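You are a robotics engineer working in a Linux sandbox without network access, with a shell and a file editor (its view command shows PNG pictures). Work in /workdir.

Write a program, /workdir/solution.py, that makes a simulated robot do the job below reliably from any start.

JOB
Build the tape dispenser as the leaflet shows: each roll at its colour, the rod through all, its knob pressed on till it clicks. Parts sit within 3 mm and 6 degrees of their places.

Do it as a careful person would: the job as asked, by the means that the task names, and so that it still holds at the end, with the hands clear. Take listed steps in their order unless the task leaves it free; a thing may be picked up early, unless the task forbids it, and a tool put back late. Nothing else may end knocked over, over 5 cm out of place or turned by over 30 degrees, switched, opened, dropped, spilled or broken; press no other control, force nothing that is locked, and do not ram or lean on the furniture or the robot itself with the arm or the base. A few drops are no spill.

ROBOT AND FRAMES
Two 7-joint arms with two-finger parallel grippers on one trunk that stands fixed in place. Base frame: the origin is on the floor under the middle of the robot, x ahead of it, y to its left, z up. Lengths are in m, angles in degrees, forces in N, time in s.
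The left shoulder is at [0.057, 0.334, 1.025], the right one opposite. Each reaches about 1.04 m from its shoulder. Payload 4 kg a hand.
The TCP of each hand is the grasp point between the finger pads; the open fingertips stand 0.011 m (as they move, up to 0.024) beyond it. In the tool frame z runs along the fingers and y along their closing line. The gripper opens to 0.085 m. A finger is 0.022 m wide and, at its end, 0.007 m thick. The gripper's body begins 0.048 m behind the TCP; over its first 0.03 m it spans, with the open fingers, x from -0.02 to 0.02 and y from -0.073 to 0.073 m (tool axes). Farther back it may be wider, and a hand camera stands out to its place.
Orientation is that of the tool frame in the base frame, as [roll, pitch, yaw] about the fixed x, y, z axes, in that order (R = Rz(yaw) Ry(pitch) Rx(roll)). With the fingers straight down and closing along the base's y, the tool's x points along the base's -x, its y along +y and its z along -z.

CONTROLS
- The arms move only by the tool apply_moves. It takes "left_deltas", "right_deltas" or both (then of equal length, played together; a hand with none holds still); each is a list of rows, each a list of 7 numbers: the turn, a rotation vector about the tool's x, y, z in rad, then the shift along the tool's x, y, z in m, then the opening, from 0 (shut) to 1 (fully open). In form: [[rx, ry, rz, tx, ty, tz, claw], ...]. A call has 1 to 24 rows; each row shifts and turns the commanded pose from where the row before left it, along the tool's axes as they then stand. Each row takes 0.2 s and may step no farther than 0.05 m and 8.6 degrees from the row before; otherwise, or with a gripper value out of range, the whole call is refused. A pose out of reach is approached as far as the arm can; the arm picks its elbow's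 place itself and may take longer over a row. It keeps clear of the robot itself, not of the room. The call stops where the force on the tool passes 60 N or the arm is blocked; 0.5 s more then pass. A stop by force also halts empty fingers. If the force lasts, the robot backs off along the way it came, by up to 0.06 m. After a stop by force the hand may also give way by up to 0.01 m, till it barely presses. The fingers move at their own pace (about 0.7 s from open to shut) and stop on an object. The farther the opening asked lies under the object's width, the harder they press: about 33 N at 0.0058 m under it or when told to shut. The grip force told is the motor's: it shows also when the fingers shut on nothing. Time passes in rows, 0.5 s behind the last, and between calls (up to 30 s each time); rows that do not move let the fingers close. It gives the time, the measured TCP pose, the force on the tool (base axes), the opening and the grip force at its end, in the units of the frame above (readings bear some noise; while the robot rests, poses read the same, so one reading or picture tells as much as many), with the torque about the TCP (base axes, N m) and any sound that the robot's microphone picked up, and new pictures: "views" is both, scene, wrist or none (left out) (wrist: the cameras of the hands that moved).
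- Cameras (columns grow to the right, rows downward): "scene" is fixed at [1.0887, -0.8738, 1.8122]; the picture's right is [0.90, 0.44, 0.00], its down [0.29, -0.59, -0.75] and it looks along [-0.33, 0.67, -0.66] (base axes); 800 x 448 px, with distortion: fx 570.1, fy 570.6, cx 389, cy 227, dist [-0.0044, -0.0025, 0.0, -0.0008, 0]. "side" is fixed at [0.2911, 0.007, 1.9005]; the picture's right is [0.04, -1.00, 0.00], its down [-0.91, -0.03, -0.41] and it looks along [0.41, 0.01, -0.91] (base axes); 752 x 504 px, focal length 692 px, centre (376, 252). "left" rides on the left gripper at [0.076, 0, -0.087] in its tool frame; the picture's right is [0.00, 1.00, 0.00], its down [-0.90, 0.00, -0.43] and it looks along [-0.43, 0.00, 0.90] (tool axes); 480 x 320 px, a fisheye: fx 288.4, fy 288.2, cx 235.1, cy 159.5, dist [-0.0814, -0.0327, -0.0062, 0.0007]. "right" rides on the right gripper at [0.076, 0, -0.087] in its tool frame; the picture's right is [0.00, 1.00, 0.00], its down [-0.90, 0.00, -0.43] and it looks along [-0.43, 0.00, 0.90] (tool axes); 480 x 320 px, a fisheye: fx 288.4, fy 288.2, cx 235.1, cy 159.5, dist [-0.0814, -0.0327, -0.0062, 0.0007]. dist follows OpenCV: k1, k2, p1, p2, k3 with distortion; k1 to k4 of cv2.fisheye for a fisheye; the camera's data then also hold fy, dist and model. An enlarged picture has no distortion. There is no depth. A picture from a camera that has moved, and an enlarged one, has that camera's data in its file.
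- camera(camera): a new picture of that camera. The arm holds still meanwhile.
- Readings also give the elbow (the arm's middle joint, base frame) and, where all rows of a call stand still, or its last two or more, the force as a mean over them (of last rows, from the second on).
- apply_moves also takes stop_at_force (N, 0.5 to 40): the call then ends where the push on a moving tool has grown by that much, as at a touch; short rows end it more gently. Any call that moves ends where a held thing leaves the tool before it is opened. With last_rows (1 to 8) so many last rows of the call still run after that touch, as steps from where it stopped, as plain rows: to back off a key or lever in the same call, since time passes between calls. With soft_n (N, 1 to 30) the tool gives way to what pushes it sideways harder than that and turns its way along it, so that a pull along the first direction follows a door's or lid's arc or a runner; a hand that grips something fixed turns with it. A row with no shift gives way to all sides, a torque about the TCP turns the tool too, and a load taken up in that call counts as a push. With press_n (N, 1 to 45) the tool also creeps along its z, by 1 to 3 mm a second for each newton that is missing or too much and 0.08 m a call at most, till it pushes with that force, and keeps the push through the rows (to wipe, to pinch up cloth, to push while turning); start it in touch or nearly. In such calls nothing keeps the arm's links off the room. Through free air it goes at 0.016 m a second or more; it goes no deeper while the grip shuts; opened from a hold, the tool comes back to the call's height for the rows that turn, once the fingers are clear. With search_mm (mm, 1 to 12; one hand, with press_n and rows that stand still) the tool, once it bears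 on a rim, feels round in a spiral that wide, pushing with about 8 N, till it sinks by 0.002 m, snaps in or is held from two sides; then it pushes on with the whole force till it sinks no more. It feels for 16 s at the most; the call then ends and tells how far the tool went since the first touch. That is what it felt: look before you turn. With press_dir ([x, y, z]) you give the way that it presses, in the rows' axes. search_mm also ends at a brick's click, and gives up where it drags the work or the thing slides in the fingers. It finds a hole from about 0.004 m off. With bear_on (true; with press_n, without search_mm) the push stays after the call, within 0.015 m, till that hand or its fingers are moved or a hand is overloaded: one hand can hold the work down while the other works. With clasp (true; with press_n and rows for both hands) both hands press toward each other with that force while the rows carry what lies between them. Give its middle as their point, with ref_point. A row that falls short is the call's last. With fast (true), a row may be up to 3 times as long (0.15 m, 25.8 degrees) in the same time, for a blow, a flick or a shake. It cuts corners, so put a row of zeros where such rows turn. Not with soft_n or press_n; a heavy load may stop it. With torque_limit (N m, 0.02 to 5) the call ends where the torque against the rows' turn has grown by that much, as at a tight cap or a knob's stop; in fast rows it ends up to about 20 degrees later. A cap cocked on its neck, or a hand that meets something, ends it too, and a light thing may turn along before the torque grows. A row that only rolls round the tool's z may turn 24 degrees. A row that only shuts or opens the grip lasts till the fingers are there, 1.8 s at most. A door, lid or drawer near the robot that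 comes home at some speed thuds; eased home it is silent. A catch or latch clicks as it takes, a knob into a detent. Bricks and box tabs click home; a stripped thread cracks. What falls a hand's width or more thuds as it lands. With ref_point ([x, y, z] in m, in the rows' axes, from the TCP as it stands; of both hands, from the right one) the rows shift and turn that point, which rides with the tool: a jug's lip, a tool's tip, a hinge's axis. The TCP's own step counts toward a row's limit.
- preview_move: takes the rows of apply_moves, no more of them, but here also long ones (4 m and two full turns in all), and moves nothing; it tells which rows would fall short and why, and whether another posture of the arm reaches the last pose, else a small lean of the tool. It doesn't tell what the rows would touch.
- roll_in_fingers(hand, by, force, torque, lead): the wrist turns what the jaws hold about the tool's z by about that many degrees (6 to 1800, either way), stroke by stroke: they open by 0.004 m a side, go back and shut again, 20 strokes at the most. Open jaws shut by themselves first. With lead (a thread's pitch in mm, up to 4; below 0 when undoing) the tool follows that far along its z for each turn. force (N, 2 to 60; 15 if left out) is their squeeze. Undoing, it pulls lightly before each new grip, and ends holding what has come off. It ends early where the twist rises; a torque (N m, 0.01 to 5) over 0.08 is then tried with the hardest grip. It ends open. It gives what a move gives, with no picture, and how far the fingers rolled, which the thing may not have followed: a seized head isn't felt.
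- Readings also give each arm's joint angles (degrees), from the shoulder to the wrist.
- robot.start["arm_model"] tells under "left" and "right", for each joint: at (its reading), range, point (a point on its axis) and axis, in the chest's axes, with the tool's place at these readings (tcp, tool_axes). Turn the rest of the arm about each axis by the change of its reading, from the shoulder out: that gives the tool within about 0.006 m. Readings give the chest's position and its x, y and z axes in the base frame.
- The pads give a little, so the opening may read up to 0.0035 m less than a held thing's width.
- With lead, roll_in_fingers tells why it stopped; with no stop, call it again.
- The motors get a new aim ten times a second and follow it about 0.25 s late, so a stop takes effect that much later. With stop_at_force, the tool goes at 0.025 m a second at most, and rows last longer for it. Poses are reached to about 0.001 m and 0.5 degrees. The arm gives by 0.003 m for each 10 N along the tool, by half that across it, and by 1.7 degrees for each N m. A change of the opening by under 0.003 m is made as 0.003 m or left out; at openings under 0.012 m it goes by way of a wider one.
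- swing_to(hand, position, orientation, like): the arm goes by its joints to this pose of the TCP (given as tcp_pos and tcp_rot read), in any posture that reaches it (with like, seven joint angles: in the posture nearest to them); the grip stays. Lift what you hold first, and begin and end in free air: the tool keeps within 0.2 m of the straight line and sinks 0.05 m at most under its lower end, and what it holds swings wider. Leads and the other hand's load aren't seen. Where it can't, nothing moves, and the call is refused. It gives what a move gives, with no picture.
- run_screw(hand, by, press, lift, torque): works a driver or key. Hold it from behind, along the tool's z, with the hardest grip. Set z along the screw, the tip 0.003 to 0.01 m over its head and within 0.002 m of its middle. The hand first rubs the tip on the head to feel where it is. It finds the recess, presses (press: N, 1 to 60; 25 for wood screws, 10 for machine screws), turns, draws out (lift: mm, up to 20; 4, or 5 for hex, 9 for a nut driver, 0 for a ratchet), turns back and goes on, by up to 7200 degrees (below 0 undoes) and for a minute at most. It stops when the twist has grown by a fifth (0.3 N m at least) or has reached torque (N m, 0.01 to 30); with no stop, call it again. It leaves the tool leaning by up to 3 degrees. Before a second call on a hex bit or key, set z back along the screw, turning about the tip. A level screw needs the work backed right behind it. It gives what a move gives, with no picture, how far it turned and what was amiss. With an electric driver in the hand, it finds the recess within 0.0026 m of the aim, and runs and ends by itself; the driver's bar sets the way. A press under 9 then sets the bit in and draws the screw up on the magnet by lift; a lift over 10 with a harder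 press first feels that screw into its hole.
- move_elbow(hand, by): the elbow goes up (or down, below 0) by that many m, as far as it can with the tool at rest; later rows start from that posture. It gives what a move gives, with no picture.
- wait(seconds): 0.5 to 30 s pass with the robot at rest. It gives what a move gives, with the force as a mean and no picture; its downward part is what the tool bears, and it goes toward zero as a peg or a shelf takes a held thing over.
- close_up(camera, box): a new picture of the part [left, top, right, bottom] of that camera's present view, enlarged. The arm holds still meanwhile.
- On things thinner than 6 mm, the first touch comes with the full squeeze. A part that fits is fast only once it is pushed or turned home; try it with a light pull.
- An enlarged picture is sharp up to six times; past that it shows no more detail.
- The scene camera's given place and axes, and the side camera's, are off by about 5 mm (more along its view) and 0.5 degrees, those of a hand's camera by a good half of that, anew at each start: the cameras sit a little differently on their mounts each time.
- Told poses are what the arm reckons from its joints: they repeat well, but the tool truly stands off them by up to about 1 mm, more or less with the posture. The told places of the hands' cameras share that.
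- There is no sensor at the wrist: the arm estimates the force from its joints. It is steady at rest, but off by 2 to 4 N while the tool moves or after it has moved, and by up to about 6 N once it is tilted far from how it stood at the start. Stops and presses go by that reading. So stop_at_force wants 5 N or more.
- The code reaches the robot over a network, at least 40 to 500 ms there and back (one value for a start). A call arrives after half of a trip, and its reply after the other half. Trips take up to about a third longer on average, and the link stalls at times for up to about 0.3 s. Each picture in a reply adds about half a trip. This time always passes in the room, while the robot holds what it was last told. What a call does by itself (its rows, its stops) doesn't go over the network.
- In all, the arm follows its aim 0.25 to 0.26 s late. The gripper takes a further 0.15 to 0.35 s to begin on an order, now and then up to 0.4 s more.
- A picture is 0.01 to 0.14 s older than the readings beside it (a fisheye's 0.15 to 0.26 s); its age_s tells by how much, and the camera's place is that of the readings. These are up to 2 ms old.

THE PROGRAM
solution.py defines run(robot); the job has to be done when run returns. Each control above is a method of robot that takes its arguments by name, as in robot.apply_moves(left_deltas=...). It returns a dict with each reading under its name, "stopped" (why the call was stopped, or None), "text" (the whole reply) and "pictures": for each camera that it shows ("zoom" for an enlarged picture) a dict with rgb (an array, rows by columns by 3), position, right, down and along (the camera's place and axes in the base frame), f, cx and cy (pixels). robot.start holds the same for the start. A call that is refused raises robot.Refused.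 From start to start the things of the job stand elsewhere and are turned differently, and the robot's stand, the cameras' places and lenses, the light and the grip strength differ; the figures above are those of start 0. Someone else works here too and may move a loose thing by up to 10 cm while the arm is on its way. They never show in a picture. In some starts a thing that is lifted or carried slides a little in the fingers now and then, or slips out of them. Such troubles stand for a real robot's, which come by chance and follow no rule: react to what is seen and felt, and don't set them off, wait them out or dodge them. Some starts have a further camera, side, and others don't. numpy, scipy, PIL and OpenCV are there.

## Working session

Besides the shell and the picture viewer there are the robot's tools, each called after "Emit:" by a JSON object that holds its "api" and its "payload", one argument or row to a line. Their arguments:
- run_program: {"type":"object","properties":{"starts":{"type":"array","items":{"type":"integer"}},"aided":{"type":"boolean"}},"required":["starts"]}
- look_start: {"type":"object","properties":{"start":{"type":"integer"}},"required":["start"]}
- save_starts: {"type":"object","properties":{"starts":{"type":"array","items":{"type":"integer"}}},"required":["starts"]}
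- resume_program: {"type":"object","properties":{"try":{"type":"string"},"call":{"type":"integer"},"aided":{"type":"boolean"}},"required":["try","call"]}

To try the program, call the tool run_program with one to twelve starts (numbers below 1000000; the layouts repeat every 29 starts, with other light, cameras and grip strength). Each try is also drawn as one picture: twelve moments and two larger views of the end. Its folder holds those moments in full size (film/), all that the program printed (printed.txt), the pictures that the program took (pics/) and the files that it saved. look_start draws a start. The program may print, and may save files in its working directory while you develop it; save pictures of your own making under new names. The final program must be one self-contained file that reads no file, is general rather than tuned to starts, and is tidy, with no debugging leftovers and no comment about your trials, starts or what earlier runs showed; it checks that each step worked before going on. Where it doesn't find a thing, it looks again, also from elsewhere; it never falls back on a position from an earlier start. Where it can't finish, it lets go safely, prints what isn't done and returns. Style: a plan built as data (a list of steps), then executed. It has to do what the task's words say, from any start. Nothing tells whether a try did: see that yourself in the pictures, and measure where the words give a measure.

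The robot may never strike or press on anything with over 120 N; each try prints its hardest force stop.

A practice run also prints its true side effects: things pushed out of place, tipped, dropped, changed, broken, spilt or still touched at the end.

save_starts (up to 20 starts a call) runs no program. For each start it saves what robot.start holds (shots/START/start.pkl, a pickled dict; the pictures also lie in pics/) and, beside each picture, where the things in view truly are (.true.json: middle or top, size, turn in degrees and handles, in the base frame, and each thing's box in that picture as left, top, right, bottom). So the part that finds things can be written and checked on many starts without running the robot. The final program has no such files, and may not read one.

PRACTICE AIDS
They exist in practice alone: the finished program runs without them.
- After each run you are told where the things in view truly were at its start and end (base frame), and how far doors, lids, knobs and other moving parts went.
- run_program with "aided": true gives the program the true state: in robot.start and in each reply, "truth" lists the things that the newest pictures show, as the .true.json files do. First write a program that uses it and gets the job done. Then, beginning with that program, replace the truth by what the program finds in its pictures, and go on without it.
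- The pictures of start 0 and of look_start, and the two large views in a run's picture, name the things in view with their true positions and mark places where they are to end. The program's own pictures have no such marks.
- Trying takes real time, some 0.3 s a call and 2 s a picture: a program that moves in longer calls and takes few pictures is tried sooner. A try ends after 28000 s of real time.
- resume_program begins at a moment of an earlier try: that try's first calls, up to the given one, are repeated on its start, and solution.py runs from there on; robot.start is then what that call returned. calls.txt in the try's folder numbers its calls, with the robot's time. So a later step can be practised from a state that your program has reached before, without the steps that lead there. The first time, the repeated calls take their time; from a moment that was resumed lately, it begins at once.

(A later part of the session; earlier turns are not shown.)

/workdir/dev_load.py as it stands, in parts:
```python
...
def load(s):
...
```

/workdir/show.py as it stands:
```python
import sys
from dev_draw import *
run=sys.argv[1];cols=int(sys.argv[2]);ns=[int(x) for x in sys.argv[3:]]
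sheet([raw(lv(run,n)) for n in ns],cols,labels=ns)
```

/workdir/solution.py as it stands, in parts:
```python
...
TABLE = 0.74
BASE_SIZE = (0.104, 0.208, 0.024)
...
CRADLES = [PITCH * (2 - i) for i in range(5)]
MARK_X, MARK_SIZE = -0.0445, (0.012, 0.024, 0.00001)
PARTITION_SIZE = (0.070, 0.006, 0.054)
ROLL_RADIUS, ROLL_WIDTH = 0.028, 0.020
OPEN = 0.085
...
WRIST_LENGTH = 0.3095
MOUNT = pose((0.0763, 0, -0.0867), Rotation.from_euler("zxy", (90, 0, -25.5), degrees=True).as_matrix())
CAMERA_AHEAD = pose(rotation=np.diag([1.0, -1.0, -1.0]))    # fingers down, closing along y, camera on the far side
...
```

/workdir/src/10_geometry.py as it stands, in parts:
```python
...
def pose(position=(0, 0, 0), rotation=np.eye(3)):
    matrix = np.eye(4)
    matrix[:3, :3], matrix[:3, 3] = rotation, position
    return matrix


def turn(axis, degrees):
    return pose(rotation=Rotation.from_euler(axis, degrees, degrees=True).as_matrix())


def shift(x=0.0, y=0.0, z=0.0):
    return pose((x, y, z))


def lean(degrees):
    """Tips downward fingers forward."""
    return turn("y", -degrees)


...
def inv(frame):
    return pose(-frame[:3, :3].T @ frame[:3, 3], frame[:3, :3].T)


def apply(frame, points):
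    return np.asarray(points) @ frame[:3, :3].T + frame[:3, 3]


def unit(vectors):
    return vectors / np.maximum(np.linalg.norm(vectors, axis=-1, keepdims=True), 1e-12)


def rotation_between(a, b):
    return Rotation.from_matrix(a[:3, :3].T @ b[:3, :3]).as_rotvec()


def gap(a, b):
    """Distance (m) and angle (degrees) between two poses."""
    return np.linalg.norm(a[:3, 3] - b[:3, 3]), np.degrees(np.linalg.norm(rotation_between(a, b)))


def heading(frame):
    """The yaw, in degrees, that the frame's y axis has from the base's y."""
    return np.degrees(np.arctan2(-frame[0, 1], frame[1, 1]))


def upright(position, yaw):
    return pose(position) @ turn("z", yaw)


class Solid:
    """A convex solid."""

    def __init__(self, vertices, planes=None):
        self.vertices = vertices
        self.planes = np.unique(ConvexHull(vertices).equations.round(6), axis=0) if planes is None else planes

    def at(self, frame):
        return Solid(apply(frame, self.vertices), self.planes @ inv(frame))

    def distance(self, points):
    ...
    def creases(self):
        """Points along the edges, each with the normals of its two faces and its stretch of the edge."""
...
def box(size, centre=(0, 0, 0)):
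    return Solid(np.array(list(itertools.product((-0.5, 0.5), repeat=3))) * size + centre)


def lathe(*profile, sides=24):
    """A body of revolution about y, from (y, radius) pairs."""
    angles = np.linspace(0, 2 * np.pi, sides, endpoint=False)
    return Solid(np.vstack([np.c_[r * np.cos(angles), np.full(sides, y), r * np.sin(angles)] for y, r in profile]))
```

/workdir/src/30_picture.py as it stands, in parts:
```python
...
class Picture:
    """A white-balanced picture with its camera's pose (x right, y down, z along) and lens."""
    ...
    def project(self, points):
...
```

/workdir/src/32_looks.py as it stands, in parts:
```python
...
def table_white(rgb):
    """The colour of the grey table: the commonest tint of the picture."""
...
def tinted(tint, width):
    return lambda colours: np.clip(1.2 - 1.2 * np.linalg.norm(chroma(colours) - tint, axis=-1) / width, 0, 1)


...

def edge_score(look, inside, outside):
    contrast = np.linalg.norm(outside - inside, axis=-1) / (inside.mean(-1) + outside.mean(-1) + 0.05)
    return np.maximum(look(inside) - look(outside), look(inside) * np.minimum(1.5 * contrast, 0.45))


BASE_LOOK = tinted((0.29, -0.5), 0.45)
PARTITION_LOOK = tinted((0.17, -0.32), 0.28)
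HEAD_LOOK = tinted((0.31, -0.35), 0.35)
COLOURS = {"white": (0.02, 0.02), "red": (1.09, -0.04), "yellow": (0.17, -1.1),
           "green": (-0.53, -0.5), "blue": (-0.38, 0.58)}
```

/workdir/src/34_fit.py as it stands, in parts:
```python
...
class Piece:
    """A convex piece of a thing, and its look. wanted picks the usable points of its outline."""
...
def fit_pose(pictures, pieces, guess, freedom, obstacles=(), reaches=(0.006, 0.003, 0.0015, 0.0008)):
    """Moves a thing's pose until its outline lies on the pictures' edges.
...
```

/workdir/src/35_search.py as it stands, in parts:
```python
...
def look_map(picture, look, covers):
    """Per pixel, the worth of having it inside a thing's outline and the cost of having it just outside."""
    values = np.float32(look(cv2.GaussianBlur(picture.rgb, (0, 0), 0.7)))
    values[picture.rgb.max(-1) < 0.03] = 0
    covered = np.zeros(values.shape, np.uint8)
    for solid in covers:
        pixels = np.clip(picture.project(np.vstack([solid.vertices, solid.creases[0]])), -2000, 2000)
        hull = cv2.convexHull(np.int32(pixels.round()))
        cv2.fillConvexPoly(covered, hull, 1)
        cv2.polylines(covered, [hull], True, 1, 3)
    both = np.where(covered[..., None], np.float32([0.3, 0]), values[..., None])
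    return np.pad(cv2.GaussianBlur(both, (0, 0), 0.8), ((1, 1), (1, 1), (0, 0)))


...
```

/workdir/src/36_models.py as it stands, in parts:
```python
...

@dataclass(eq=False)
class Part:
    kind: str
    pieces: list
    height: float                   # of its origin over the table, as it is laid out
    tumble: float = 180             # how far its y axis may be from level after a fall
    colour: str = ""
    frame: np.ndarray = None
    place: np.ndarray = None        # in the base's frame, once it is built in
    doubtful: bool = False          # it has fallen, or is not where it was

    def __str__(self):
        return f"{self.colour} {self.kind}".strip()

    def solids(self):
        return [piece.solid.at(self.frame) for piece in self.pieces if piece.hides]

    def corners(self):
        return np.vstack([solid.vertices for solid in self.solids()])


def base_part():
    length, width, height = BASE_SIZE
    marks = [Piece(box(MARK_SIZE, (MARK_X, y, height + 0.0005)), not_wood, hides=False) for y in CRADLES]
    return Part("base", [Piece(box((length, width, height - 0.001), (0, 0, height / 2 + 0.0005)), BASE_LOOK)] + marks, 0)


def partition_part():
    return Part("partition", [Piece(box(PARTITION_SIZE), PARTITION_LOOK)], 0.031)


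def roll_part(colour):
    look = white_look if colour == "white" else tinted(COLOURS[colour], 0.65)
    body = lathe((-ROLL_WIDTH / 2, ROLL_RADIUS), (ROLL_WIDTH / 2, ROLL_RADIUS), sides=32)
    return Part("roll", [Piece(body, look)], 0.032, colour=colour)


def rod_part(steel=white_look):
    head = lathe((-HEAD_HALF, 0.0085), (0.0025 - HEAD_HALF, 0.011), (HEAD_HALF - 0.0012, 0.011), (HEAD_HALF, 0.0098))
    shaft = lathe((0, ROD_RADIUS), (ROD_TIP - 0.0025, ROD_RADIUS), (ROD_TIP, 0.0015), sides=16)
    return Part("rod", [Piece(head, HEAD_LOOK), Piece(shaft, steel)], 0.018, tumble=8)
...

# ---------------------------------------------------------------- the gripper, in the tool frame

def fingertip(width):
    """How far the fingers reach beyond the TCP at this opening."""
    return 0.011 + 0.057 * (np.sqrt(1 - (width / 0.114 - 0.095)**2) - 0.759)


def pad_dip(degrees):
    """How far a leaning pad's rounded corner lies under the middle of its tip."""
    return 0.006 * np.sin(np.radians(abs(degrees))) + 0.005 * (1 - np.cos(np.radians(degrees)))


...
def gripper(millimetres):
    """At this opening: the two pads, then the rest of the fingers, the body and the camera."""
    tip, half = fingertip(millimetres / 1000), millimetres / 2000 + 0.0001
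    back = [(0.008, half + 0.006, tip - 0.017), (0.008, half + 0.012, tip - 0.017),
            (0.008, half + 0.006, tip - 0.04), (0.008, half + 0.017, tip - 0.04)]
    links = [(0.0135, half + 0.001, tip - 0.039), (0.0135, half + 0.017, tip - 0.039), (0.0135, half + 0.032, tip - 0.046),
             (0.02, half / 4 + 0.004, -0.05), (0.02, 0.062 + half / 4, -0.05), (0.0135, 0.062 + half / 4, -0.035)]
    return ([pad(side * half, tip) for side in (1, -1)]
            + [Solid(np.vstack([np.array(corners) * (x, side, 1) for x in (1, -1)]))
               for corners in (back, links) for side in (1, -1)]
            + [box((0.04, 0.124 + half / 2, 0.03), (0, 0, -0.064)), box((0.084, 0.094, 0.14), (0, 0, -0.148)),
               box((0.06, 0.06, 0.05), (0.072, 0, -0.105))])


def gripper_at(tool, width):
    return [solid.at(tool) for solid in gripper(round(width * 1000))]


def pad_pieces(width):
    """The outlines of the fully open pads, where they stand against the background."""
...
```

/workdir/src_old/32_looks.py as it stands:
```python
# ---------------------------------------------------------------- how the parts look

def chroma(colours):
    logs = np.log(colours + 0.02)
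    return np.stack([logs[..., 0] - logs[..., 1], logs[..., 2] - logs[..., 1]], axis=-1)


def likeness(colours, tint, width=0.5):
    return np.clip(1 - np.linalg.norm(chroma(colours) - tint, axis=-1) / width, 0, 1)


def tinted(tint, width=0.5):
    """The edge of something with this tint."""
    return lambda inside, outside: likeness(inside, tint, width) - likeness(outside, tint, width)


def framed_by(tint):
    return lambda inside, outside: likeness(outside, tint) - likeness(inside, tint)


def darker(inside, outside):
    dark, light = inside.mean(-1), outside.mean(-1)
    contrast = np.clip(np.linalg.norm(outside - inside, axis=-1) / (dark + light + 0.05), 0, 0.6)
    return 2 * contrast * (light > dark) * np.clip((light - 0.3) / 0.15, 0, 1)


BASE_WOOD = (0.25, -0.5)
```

View /workdir/tmp/a.png

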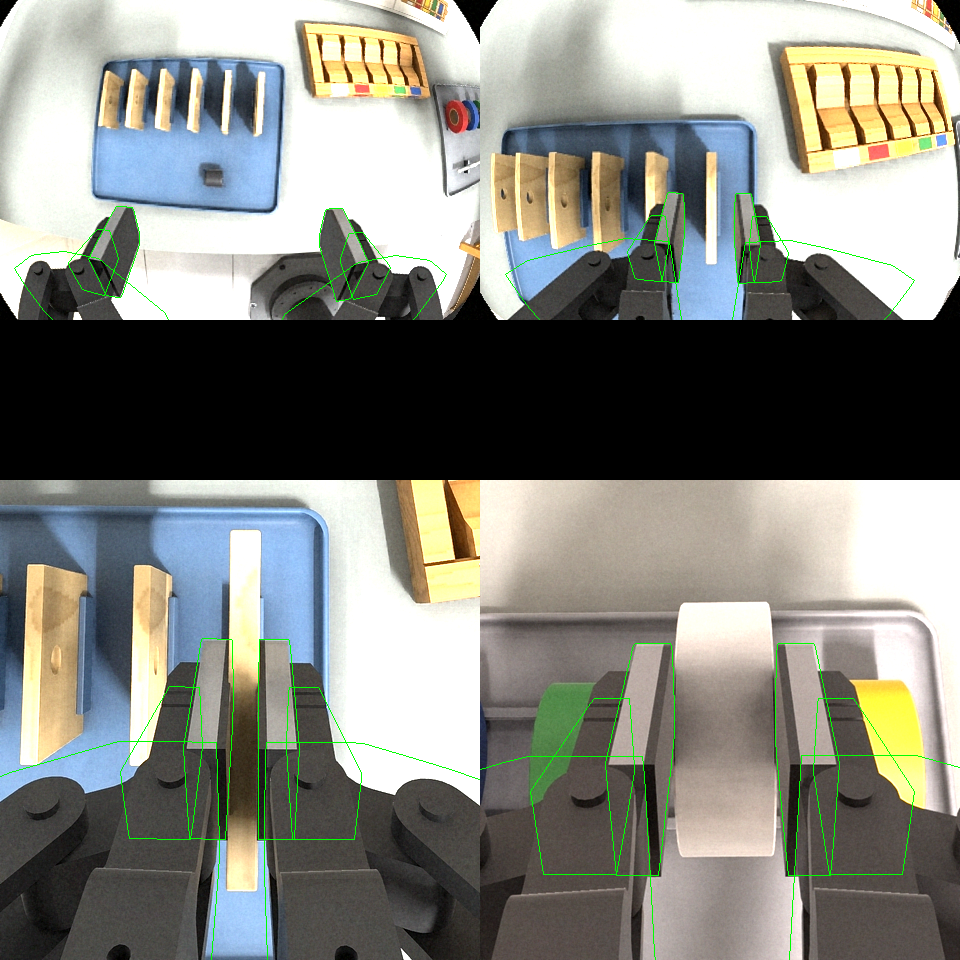

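```bash
cd /workdir; python - <<'E'
s=open('src/36_models.py').read()
s=s.replace('''    back = [(0.008, half + 0.006, tip - 0.017), (0.008, half + 0.012, tip - 0.017),
            (0.008, half + 0.006, tip - 0.04), (0.008, half + 0.017, tip - 0.04)]''','''    back = [(0.007, half + 0.006, tip - 0.008), (0.007, half + 0.011, tip - 0.008), (0.008, half + 0.014, tip - 0.02),
            (0.008, half + 0.006, tip - 0.04), (0.008, half + 0.017, tip - 0.04)]''').replace(", (0.0135, 0.062 + half / 4, -0.035)]","]")
a=s.index('@dataclass(eq=False)');b=s.index('# ---------------------------------------------------------------- the gripper')
s=s[:a]+'''@dataclass(eq=False)
class Part:
    kind: str
    pieces: list
    height: float                   # of its origin over the table, as it is laid out
    round: bool = False             # about its y axis
    tumble: float = 180             # how far that axis may be from level after a fall
    colour: str = ""
    frame: np.ndarray = None
    doubtful: bool = True           # it has to be looked for
    place: np.ndarray = None        # in the base's frame, once it is built in

    def __str__(self):
        return f"{self.colour} {self.kind}".strip()

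    def solids(self, frame=None):
        return [piece.solid.at(self.frame if frame is None else frame) for piece in self.pieces if piece.hides]

    def corners(self, frame=None):
        return np.vstack([solid.vertices for solid in self.solids(frame)])

    def freedom(self, along, about):
        return (*np.broadcast_to(along, 3), *(np.broadcast_to(about, 3) * (1, not self.round, 1)))


def base_pieces(colours=None):
    length, width, height = BASE_SIZE
    looks = [mark_look(colour) for colour in colours] if colours else [not_wood] * len(CRADLES)
    return [Piece(box((length, width, height - 0.001), (0, 0, height / 2 + 0.0005)), BASE_LOOK)] + [
        Piece(box(MARK_SIZE, (MARK_X, y, height + 0.0005)), look, hides=False) for y, look in zip(CRADLES, looks)]


def partition_part():
    return Part("partition", [Piece(box(PARTITION_SIZE), PARTITION_LOOK)], 0.031)


def roll_part(colour):
    body = lathe((-ROLL_WIDTH / 2, ROLL_RADIUS), (ROLL_WIDTH / 2, ROLL_RADIUS), sides=32)
    look = white_look if colour == "white" else mark_look(colour)
    return Part("roll", [Piece(body, look)], 0.032, round=True, colour=colour)


def rod_part():
    head = lathe((-HEAD_HALF, 0.0085), (0.0025 - HEAD_HALF, 0.011), (HEAD_HALF - 0.0012, 0.011), (HEAD_HALF, 0.0098))
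    shaft = lathe((0, ROD_RADIUS), (ROD_TIP - 0.0025, ROD_RADIUS), (ROD_TIP, 0.0015), sides=16)
    return Part("rod", [Piece(head, HEAD_LOOK), Piece(shaft, white_look)], 0.018, round=True, tumble=8)


def knob_part():
    body = lathe((-KNOB_HALF, KNOB_RADIUS - 0.0002), (KNOB_HALF - 0.002, KNOB_RADIUS), (KNOB_HALF, 0.0088))
    return Part("knob", [Piece(body, black_look)], 0.015, round=True)


def tray(row, width, offset, rim):
    """Floor and rims of the tray on which a row of parts stands, that far ahead of its middle."""
    frame = row @ shift(x=-offset)
    return [solid.at(frame) for solid in [box((0.2, width, 0.008))]
            + [box((0.005, width, 2 * rim), (x, 0, 0)) for x in (-0.098, 0.098)]
            + [box((0.2, 0.005, 2 * rim), (0, y, 0)) for y in (0.002 - width / 2, width / 2 - 0.002)]]


def on_table(frame):
    return upright((*frame[:2, 3], TABLE), heading(frame))


def row_frame(parts):
    places = np.array([part.frame[:2, 3] for part in parts])
    return upright((*places.mean(0), TABLE), -np.degrees(np.arctan(np.polyfit(*places.T[::-1], 1)[0])))


def partition_stand(partitions):
    row = row_frame(partitions)
    return tray(row, 0.26, 0.035, 0.016) + [box((0.052, 0.013, 0.032), (0, 0.038 * (i - 2.5), 0)).at(row) for i in range(6)]


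def roll_stand(rolls):
    row = row_frame(rolls)
    return tray(row, 0.27, 0.039, 0.019) + [box((0.004, 0.226, 0.024), (x, 0, 0)).at(row) for x in (-0.0205, 0.0205)]


def rod_stand(rod):
    return [box((0.024, 0.008, 0.048), (0, y, 0)).at(on_table(rod.frame)) for y in (0.047, 0.157)]


def knob_stand(knob):
    return [box((0.023, 0.03, 0.016)).at(on_table(knob.frame))]


'''+s[b:]
open('src/36_models.py','w').write(s)
s=open('src/32_looks.py').read()
s=s.replace('''def edge_score(''','''def mark_look(colour):
    return tinted(COLOURS[colour], 0.35 if colour == "white" else 0.65)


def edge_score(''')
open('src/32_looks.py','w').write(s)
E
cat > src/40_grasps.py <<'E'
# ---------------------------------------------------------------- grasps

@dataclass
class Grasp:
    tool: np.ndarray        # in the part's frame
    width: float
    opening: float          # on the way in
    cost: float = 0.0


def grasp_at(point, orientation, width, opening, cost=0.0):
    """The grasp whose closed pads have the middle of their tips at the point."""
    return Grasp(shift(*point) @ orientation @ CAMERA_AHEAD @ shift(z=-fingertip(width)), width, opening, cost)


LEANS = range(20, 60, 5)
GRASPS = {
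    "partition": [grasp_at((0.005, 0, z), lean(angle), PARTITION_SIZE[1], opening, cost)
                  for angle in LEANS for z, opening, cost in ((0.005, 0.024, 0), (0.012, 0.02, 0.3), (0.018, 0.016, 0.8))],
    "roll": [grasp_at((0.004, 0, 0.016 + pad_dip(angle)), lean(angle), ROLL_WIDTH, 0.036) for angle in LEANS],
    "rod": [grasp_at((0, -0.0045, z), turn("z", -90) @ lean(-30), 2 * KNOB_RADIUS, 0.036, cost)
            for z, cost in ((-0.006, 0), (-0.003, 0.3))],
    "knob": [grasp_at((0, 0.004, -0.0022), turn("z", 90) @ lean(-15), 2 * KNOB_RADIUS, 0.036)],
}


def levelled(frame):
    """The frame turned about its y axis until its x axis is level."""
    across = np.cross(frame[:3, 1], (0, 0, 1))
    if np.linalg.norm(across) < 0.01:
        return frame
    return pose(frame[:3, 3], np.column_stack([unit(across), frame[:3, 1], np.cross(unit(across), frame[:3, 1])]))


def likenesses(part, frame):
    """The frames that describe the same lie of the part."""
    if part.kind in ("rod", "knob"):
        return [levelled(frame) @ lean(angle) for angle in range(-10, 50, 5)]
    frame = levelled(frame) if part.round else frame
    return [frame, frame @ turn("z", 180)]


def clearance(tool, opening, obstacles, approach=(0, 0, 1)):
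    """The least distance between the gripper and the obstacles on its way in to this pose."""
    least = np.inf
    near = [solid for solid in obstacles if solid.distance(tool[:3, 3]) < 0.2]
    theirs = np.vstack([solid.surface for solid in near] + [np.full(3, 10.0)])
    for back in (0, 0.008, 0.02, 0.04):
        solids = gripper_at(shift(*np.multiply(approach, back)) @ tool, opening)
        ours = np.vstack([solid.surface for solid in solids])
        least = min(least, ours[:, 2].min() - TABLE, *(solid.distance(ours).min() for solid in near),
                    *(solid.distance(theirs).min() for solid in solids))
        if least < 0:
            break
    return least


E
cat > src/50_hand.py <<'E'
# ---------------------------------------------------------------- the hands

class Trouble(Exception):
    """A step did not work out."""


class Hand:
    NATURAL = np.array([0.0, 40.0, 0.0, 90.0, 0.0, 40.0, 0.0])

    def __init__(self, robot, name):
        self.robot, self.name = robot, name
        self.side = 1 if name == "left" else -1
        self.model = robot.start["arm_model"][name]
        self.chest = pose(robot.start["chest position"], np.array(robot.start["chest axes"]).T)
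        self.shoulder = apply(self.chest, self.model["point"][1])
        self.home = shift(0.6, 0.3 * self.side, 1.0) @ lean(25) @ CAMERA_AHEAD
        self.aside = shift(0.48, 0.46 * self.side, 1.03) @ lean(25) @ CAMERA_AHEAD
        self.mount, self.white, self.lens = MOUNT, (128, 128, 128), None
        self.load = self.held = self.grasp = self.taken_at = None
        self.read(robot.start)
        self.aim, self.opening = self.tcp.copy(), min(self.width, OPEN)

    def read(self, reply):
        turned = Rotation.from_euler("xyz", reply[f"{self.name}_tcp_rot"], degrees=True)
        self.tcp = pose(reply[f"{self.name}_tcp_pos"], turned.as_matrix())
        self.force = np.array(reply[f"{self.name}_contact_force"])
        self.width = reply[f"{self.name}_grip_width"]
        self.joints = np.array(reply[f"{self.name}_joint angles"])
        if reply.get("stopped"):
            self.aim = self.tcp.copy()
        if self.load and self.width < self.grasp.width - 0.004:
            lost, self.load = self.load, None
            lost.doubtful = True
            raise Trouble(f"the {lost} slipped out of the {self.name} hand")
        if self.load:
            self.load.frame = self.tcp @ self.held

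    # ---- kinematics

    def tool_at(self, joints):
        frame = self.chest
        for angle, zero, point, axis in zip(joints, self.model["at"], self.model["point"], self.model["axis"]):
            rotation = cv2.Rodrigues(np.radians(angle - zero) * np.array(axis))[0]
            frame = frame @ pose(point - rotation @ point, rotation)
        return frame @ pose(self.model["tcp"], np.array(self.model["tool_axes"]).T)

    def posture_for(self, target):
        """Joint angles that come nearest to the target with the elbow up and the wrist unwound."""
        def misses(joints):
            tool = self.tool_at(joints)
            return np.r_[1000 * (tool[:3, 3] - target[:3, 3]), 200 * rotation_between(tool, target),
                         (joints - self.NATURAL) * (0.002, 0.002, 0.02, 0.002, 0.005, 0.002, 0.002)]
        bounds = (np.array(self.model["range"]) + (5, -5)).T
        return least_squares(misses, self.NATURAL, bounds=bounds, max_nfev=60).x

    def effort(self, target):
        """How awkward the pose is: tilted, twisted, or near the arm's full stretch."""
        stretch = np.linalg.norm(apply(target, (0, 0, -WRIST_LENGTH)) - self.shoulder)
        if stretch > 0.725 or target[2, 2] > -0.35:
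            return np.inf
        return 1 + target[2, 2] + 0.1 * (1 - target[0, 0]) + 50 * max(stretch - 0.685, 0)

    def reaches(self, target):
        distance, angle = gap(self.tool_at(self.posture_for(target)), target)
        return distance < 0.001 and angle < 0.5

    def solids(self):
        return gripper_at(self.tcp, self.width)

    def above(self, target, height=CLEAR_HEIGHT):
        """The pose over the target at which the hand and its load are clear of everything."""
        points = [solid.vertices for solid in gripper_at(target, self.grasp.width if self.load else self.opening)]
        if self.load:
            points.append(self.load.corners(target @ self.held))
        return shift(z=max(height - np.vstack(points)[:, 2].min(), 0)) @ target

    # ---- moving

    def rows(self, target, step=0.04, count=1):
        """Rows that lead from the commanded pose straight to the target."""
        distance, angle = gap(self.aim, target)
        count = max(count, int(np.ceil(max(distance / step, angle / 7))))
        spin, way = rotation_between(self.aim, target) / count, (target[:3, 3] - self.aim[:3, 3]) / count
        rows = []
        for i in range(count):
            axes = self.aim[:3, :3] @ Rotation.from_rotvec(spin * i).as_matrix()
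            rows.append([*map(float, spin), *map(float, axes.T @ way), self.opening / OPEN])
        self.aim = target.copy()
        return rows

    def still(self, count=1):
        return [[0.0] * 6 + [self.opening / OPEN]] * count

    def play(self, rows, **options):
        """Plays rows, and tells whether they ran to their end."""
        for first in range(0, len(rows), 24):
            reply = self.robot.apply_moves(**{f"{self.name}_deltas": rows[first:first + 24]}, **options)
            self.read(reply)
            if reply["stopped"]:
                return False
        return True

    def feel(self, target, step=0.005, force=6):
        """Moves straight to the target unless it touches something first; tells whether it got there."""
        return self.play(self.rows(target, step) + self.still(), stop_at_force=force)

    def move(self, target, step=0.04):
        """Moves straight to the target through free air."""
        for _ in range(2):
            ended = self.play(self.rows(target, step) + self.still())
            distance, angle = gap(self.tcp, target)
            if distance < 0.003 and angle < 1.5:
                return
            self.aim = self.tcp.copy()
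            if not ended:
                break
        raise Trouble(f"the {self.name} hand did not get where it was sent")

    def rise(self):
        clear = self.above(self.aim)
        if clear[2, 3] > self.aim[2, 3] + 0.001:
            self.move(clear, 0.025)

    def go(self, target):
        """Travels over everything to the target, or as low over it as is clear."""
        self.rise()
        target = self.above(target)
        distance, angle = gap(self.aim, target)
        if angle > 100:
            halfway = self.tool_at((self.joints + self.posture_for(target)) / 2)
            self.move(self.above(pose((self.aim[:3, 3] + target[:3, 3]) / 2, halfway[:3, :3])))
        if distance > 0.0002 or angle > 0.1:
            self.move(target)

    def swing_home(self):
        orientation = Rotation.from_matrix(self.home[:3, :3]).as_euler("xyz", degrees=True)
        self.read(self.robot.swing_to(hand=self.name, position=self.home[:3, 3].tolist(),
                                      orientation=orientation.tolist(), like=self.posture_for(self.home).tolist()))
        self.aim = self.tcp.copy()
        self.move(self.home)

    def grip(self, opening):
        self.opening = opening
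        self.play(self.still())

    def take(self, part, grasp):
        """Shuts the fingers on the part and checks by their opening that they have it."""
        self.grip(0)
        if abs(self.width - grasp.width) > 0.0035:
            part.doubtful = True
            self.grip(min(max(grasp.opening, self.width + 0.008), OPEN))
            raise Trouble(f"the fingers did not close on the {part} as they should")
        self.load, self.grasp, self.held, self.taken_at = part, grasp, inv(grasp.tool), self.tcp

    def release(self, margin=0.01):
        """Lets go, having first taken any strain out of the arm."""
        self.load = None
        self.opening = min(self.width + margin, OPEN)
        self.play(self.rows(self.tcp) + self.still(4))

    # ---- looking

    def look(self, points=None, margin=14):
        """A picture from the hand's camera; with points, enlarged to the part that shows them."""
        frame = self.tcp @ self.mount
        if points is None:
            return Picture(self.robot.camera(camera=self.name)["pictures"][self.name], frame, self.white)
        whole = Picture(self.lens, frame)
        pixels = whole.project(points)
        low = np.clip(pixels.min(0) - margin, 0, whole.size - 60)
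        high = np.clip(pixels.max(0) + margin, low + 60, whole.size)
        reply = self.robot.close_up(camera=self.name, box=[int(value) for value in (*low, *high)])
        return Picture(reply["pictures"]["zoom"], frame, self.white)

    def look_from(self, eye):
        """Takes the camera, looking down, to this place or as near as the arm stretches."""
        poses = [pose(eye - np.array([back, 0, 0]), (lean(angle) @ CAMERA_AHEAD @ self.mount)[:3, :3]) @ inv(self.mount)
                 for back in np.arange(0, 0.2, 0.02) for angle in (25, 35, 45)]
        self.go(next((tool for tool in poses if self.effort(self.above(tool)) < 1), self.home))

    def calibrate(self):
        """Takes the white balance from the table, and the camera's true mount from the open fingers."""
        self.lens = self.robot.camera(camera=self.name)["pictures"][self.name]
        self.white = table_white(self.lens["rgb"])
        pads = pad_pieces(self.width)
        pictures = [self.look(apply(self.tcp, piece.solid.vertices), 18) for piece in pads]
        fit = fit_pose(pictures, pads, self.tcp, (0.004, 0.004, 0.004, 0.4, 0.4, 0.4),
                       reaches=(0.008, 0.007, 0.004, 0.002, 0.001, 0.0005, 0.0003))
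        if fit.share < 0.5:
            raise Trouble(f"the {self.name} camera does not show its fingers clearly")
        self.mount = inv(fit.frame) @ self.tcp @ self.mount


E
python - <<'E'
s=open('/workdir/src/10_geometry.py').read()
s=s.replace('''    def __init__(self, vertices, planes=None):
        self.vertices = vertices
        self.planes = np.unique(ConvexHull(vertices).equations.round(6), axis=0) if planes is None else planes

    def at(self, frame):
        return Solid(apply(frame, self.vertices), self.planes @ inv(frame))
''','''    def __init__(self, vertices, planes=None, surface=None):
        self.vertices = vertices
        self.planes = np.unique(ConvexHull(vertices).equations.round(6), axis=0) if planes is None else planes
        self.surface = np.vstack([vertices, self.creases[0]]) if surface is None else surface

    def at(self, frame):
        return Solid(apply(frame, self.vertices), self.planes @ inv(frame), apply(frame, self.surface))
''')
open('/workdir/src/10_geometry.py','w').write(s)
s=open('/workdir/src/35_search.py').read()
s=s.replace("picture.project(np.vstack([solid.vertices, solid.creases[0]]))","picture.project(solid.surface)")
open('/workdir/src/35_search.py','w').write(s)
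E
grep -h "commanded" runs/013_start*/log.txt | head -3 | cut -c1-420; grep -h "^  #.* apply" runs/013_start2/log.txt | sed -n 4,12p | cut -c1-150
```

```text
  #21 t26.1 apply l p [710.5 316.6 889.7] F [0.9, 2.3, -0.1] w 0.0 q [ 2 41  1 80  0 39 -2] stopped in row 5 (left hand): the held thing left the tool; the commanded pose is now the measured one
  #42 t44.5 apply l p [723.6 203.1 885. ] F [-0.1, -0.2, -0.7] w 0.0 q [ 26  40  16  98   4   5 -21] stopped in row 5 (left hand): the held thing left the tool; the commanded pose is now the measured one
  #258 t250.2 apply r p [ 832.2 -302.4  803.1] F [2.3, -1.0, -2.8] w 0.0215 q [-10  83  20  10 -56  85 -56] stopped in row 5 (right hand): the force on the tool changed by as much as was asked; the commanded pose now lies on the row's line, as far along as the tool got
  #18 t25.6 apply l p [687.8 270.5 797.1] F [-1.1, 1.3, -0.7] w 0.0237 q [  7  45   1 100   6   5  -9]
  #20 t27.1 apply l p [687.8 270.6 797.2] F [-1.1, 1.1, -0.5] w 0.0061 q [  7  45   1 100   6   5  -9]
  #21 t28.7 apply l p [687.2 270.3 887.5] F [-1.7, 0.7, -0.7] w 0.0061 q [ 6 35 -1 97  6 18 -8]
  #24 t31.3 apply l p [725.3   3.2 888.2] F [-0.5, 0.5, -1.3] w 0.0061 q [ 43  52  20  64   4  42 -41]
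  #27 t33.3 apply l p [776.    8.  821.9] F [-3.2, 2.0, -1.0] w 0.0061 q [ 38  62  18  54   3  40 -40]
  #30 t35.4 apply l p [775.7   7.9 801.4] F [0.2, 1.5, 0.2] w 0.0061 q [ 38  64  18  55   3  38 -40]
  #31 t36.5 apply l p [775.5   7.8 799.6] F [-0.8, 0.8, -2.5] w 0.016 q [ 38  64  18  55   3  38 -40]
  #32 t37.9 apply l p [775.5   8.  870.7] F [-1.4, 0.8, 0.0] w 0.016 q [ 38  59  18  52   3  46 -38]
  #35 t40.5 apply l p [691.9 308.9 858. ] F [-0.6, 1.3, 0.3] w 0.024 q [ 0 40 -3 92  3 23 -1]
```

```bash
cd /workdir; grep "pic v07[2-9]\|pic v08\|held\|roll " runs/013_start2/log.txt | tail -22 | cut -c1-70 | tr '\n' '|'; python show.py 013_start2 4 72 73 74 75 78 79 80 81 82 83;python -c "
import cv2;i=cv2.imread('tmp/a.png');print(i.shape);cv2.imwrite('tmp/a.png',cv2.convertScaleAbs(cv2.resize(i,None,fx=1400/i.shape[1],fy=1400/i.shape[1],interpolation=cv2.INTER_AREA),alpha=1.4))"
```

```text
held carried satin roll [-1.16  0.27  0.26] -85.0 3 0.02|  #243 pic v072 right|  #245 pic v073 right|  #250 pic v074 right|held lifted steel rod [-1.11 -0.6  -0.98] -171.0 90 0.0216|roll 15 5|held aim steel rod [-1.74 -0.85 -1.16] -176.0 90 0.0216|  #256 pic v075 right|  #257 pic v076 left|held -0.18 steel rod [-2.02 -0.22 -0.88] -176.0 90 0.0216|held -0.09 steel rod [ 0.09  0.22 -1.35] -175.0 90 0.0216|held -0.0005 steel rod [ 0.48 -0.02 -1.35] -175.0 90 0.0216|  #264 pic v077 left|  #266 pic v078 left|  #268 pic v079 left|  #270 pic v080 left|  #275 pic v081 left|held lifted rod knob [-0.02 -0.81  0.98] -3.0 90 0.0216|held aim rod knob [-0.16 -1.18  1.07] 11.0 90 0.0216|  #280 pic v082 left|held on rod knob [ 0.44 -0.77  0.54] 8.0 90 0.0216|  #301 pic v083 left|(1440, 1920, 3)
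```

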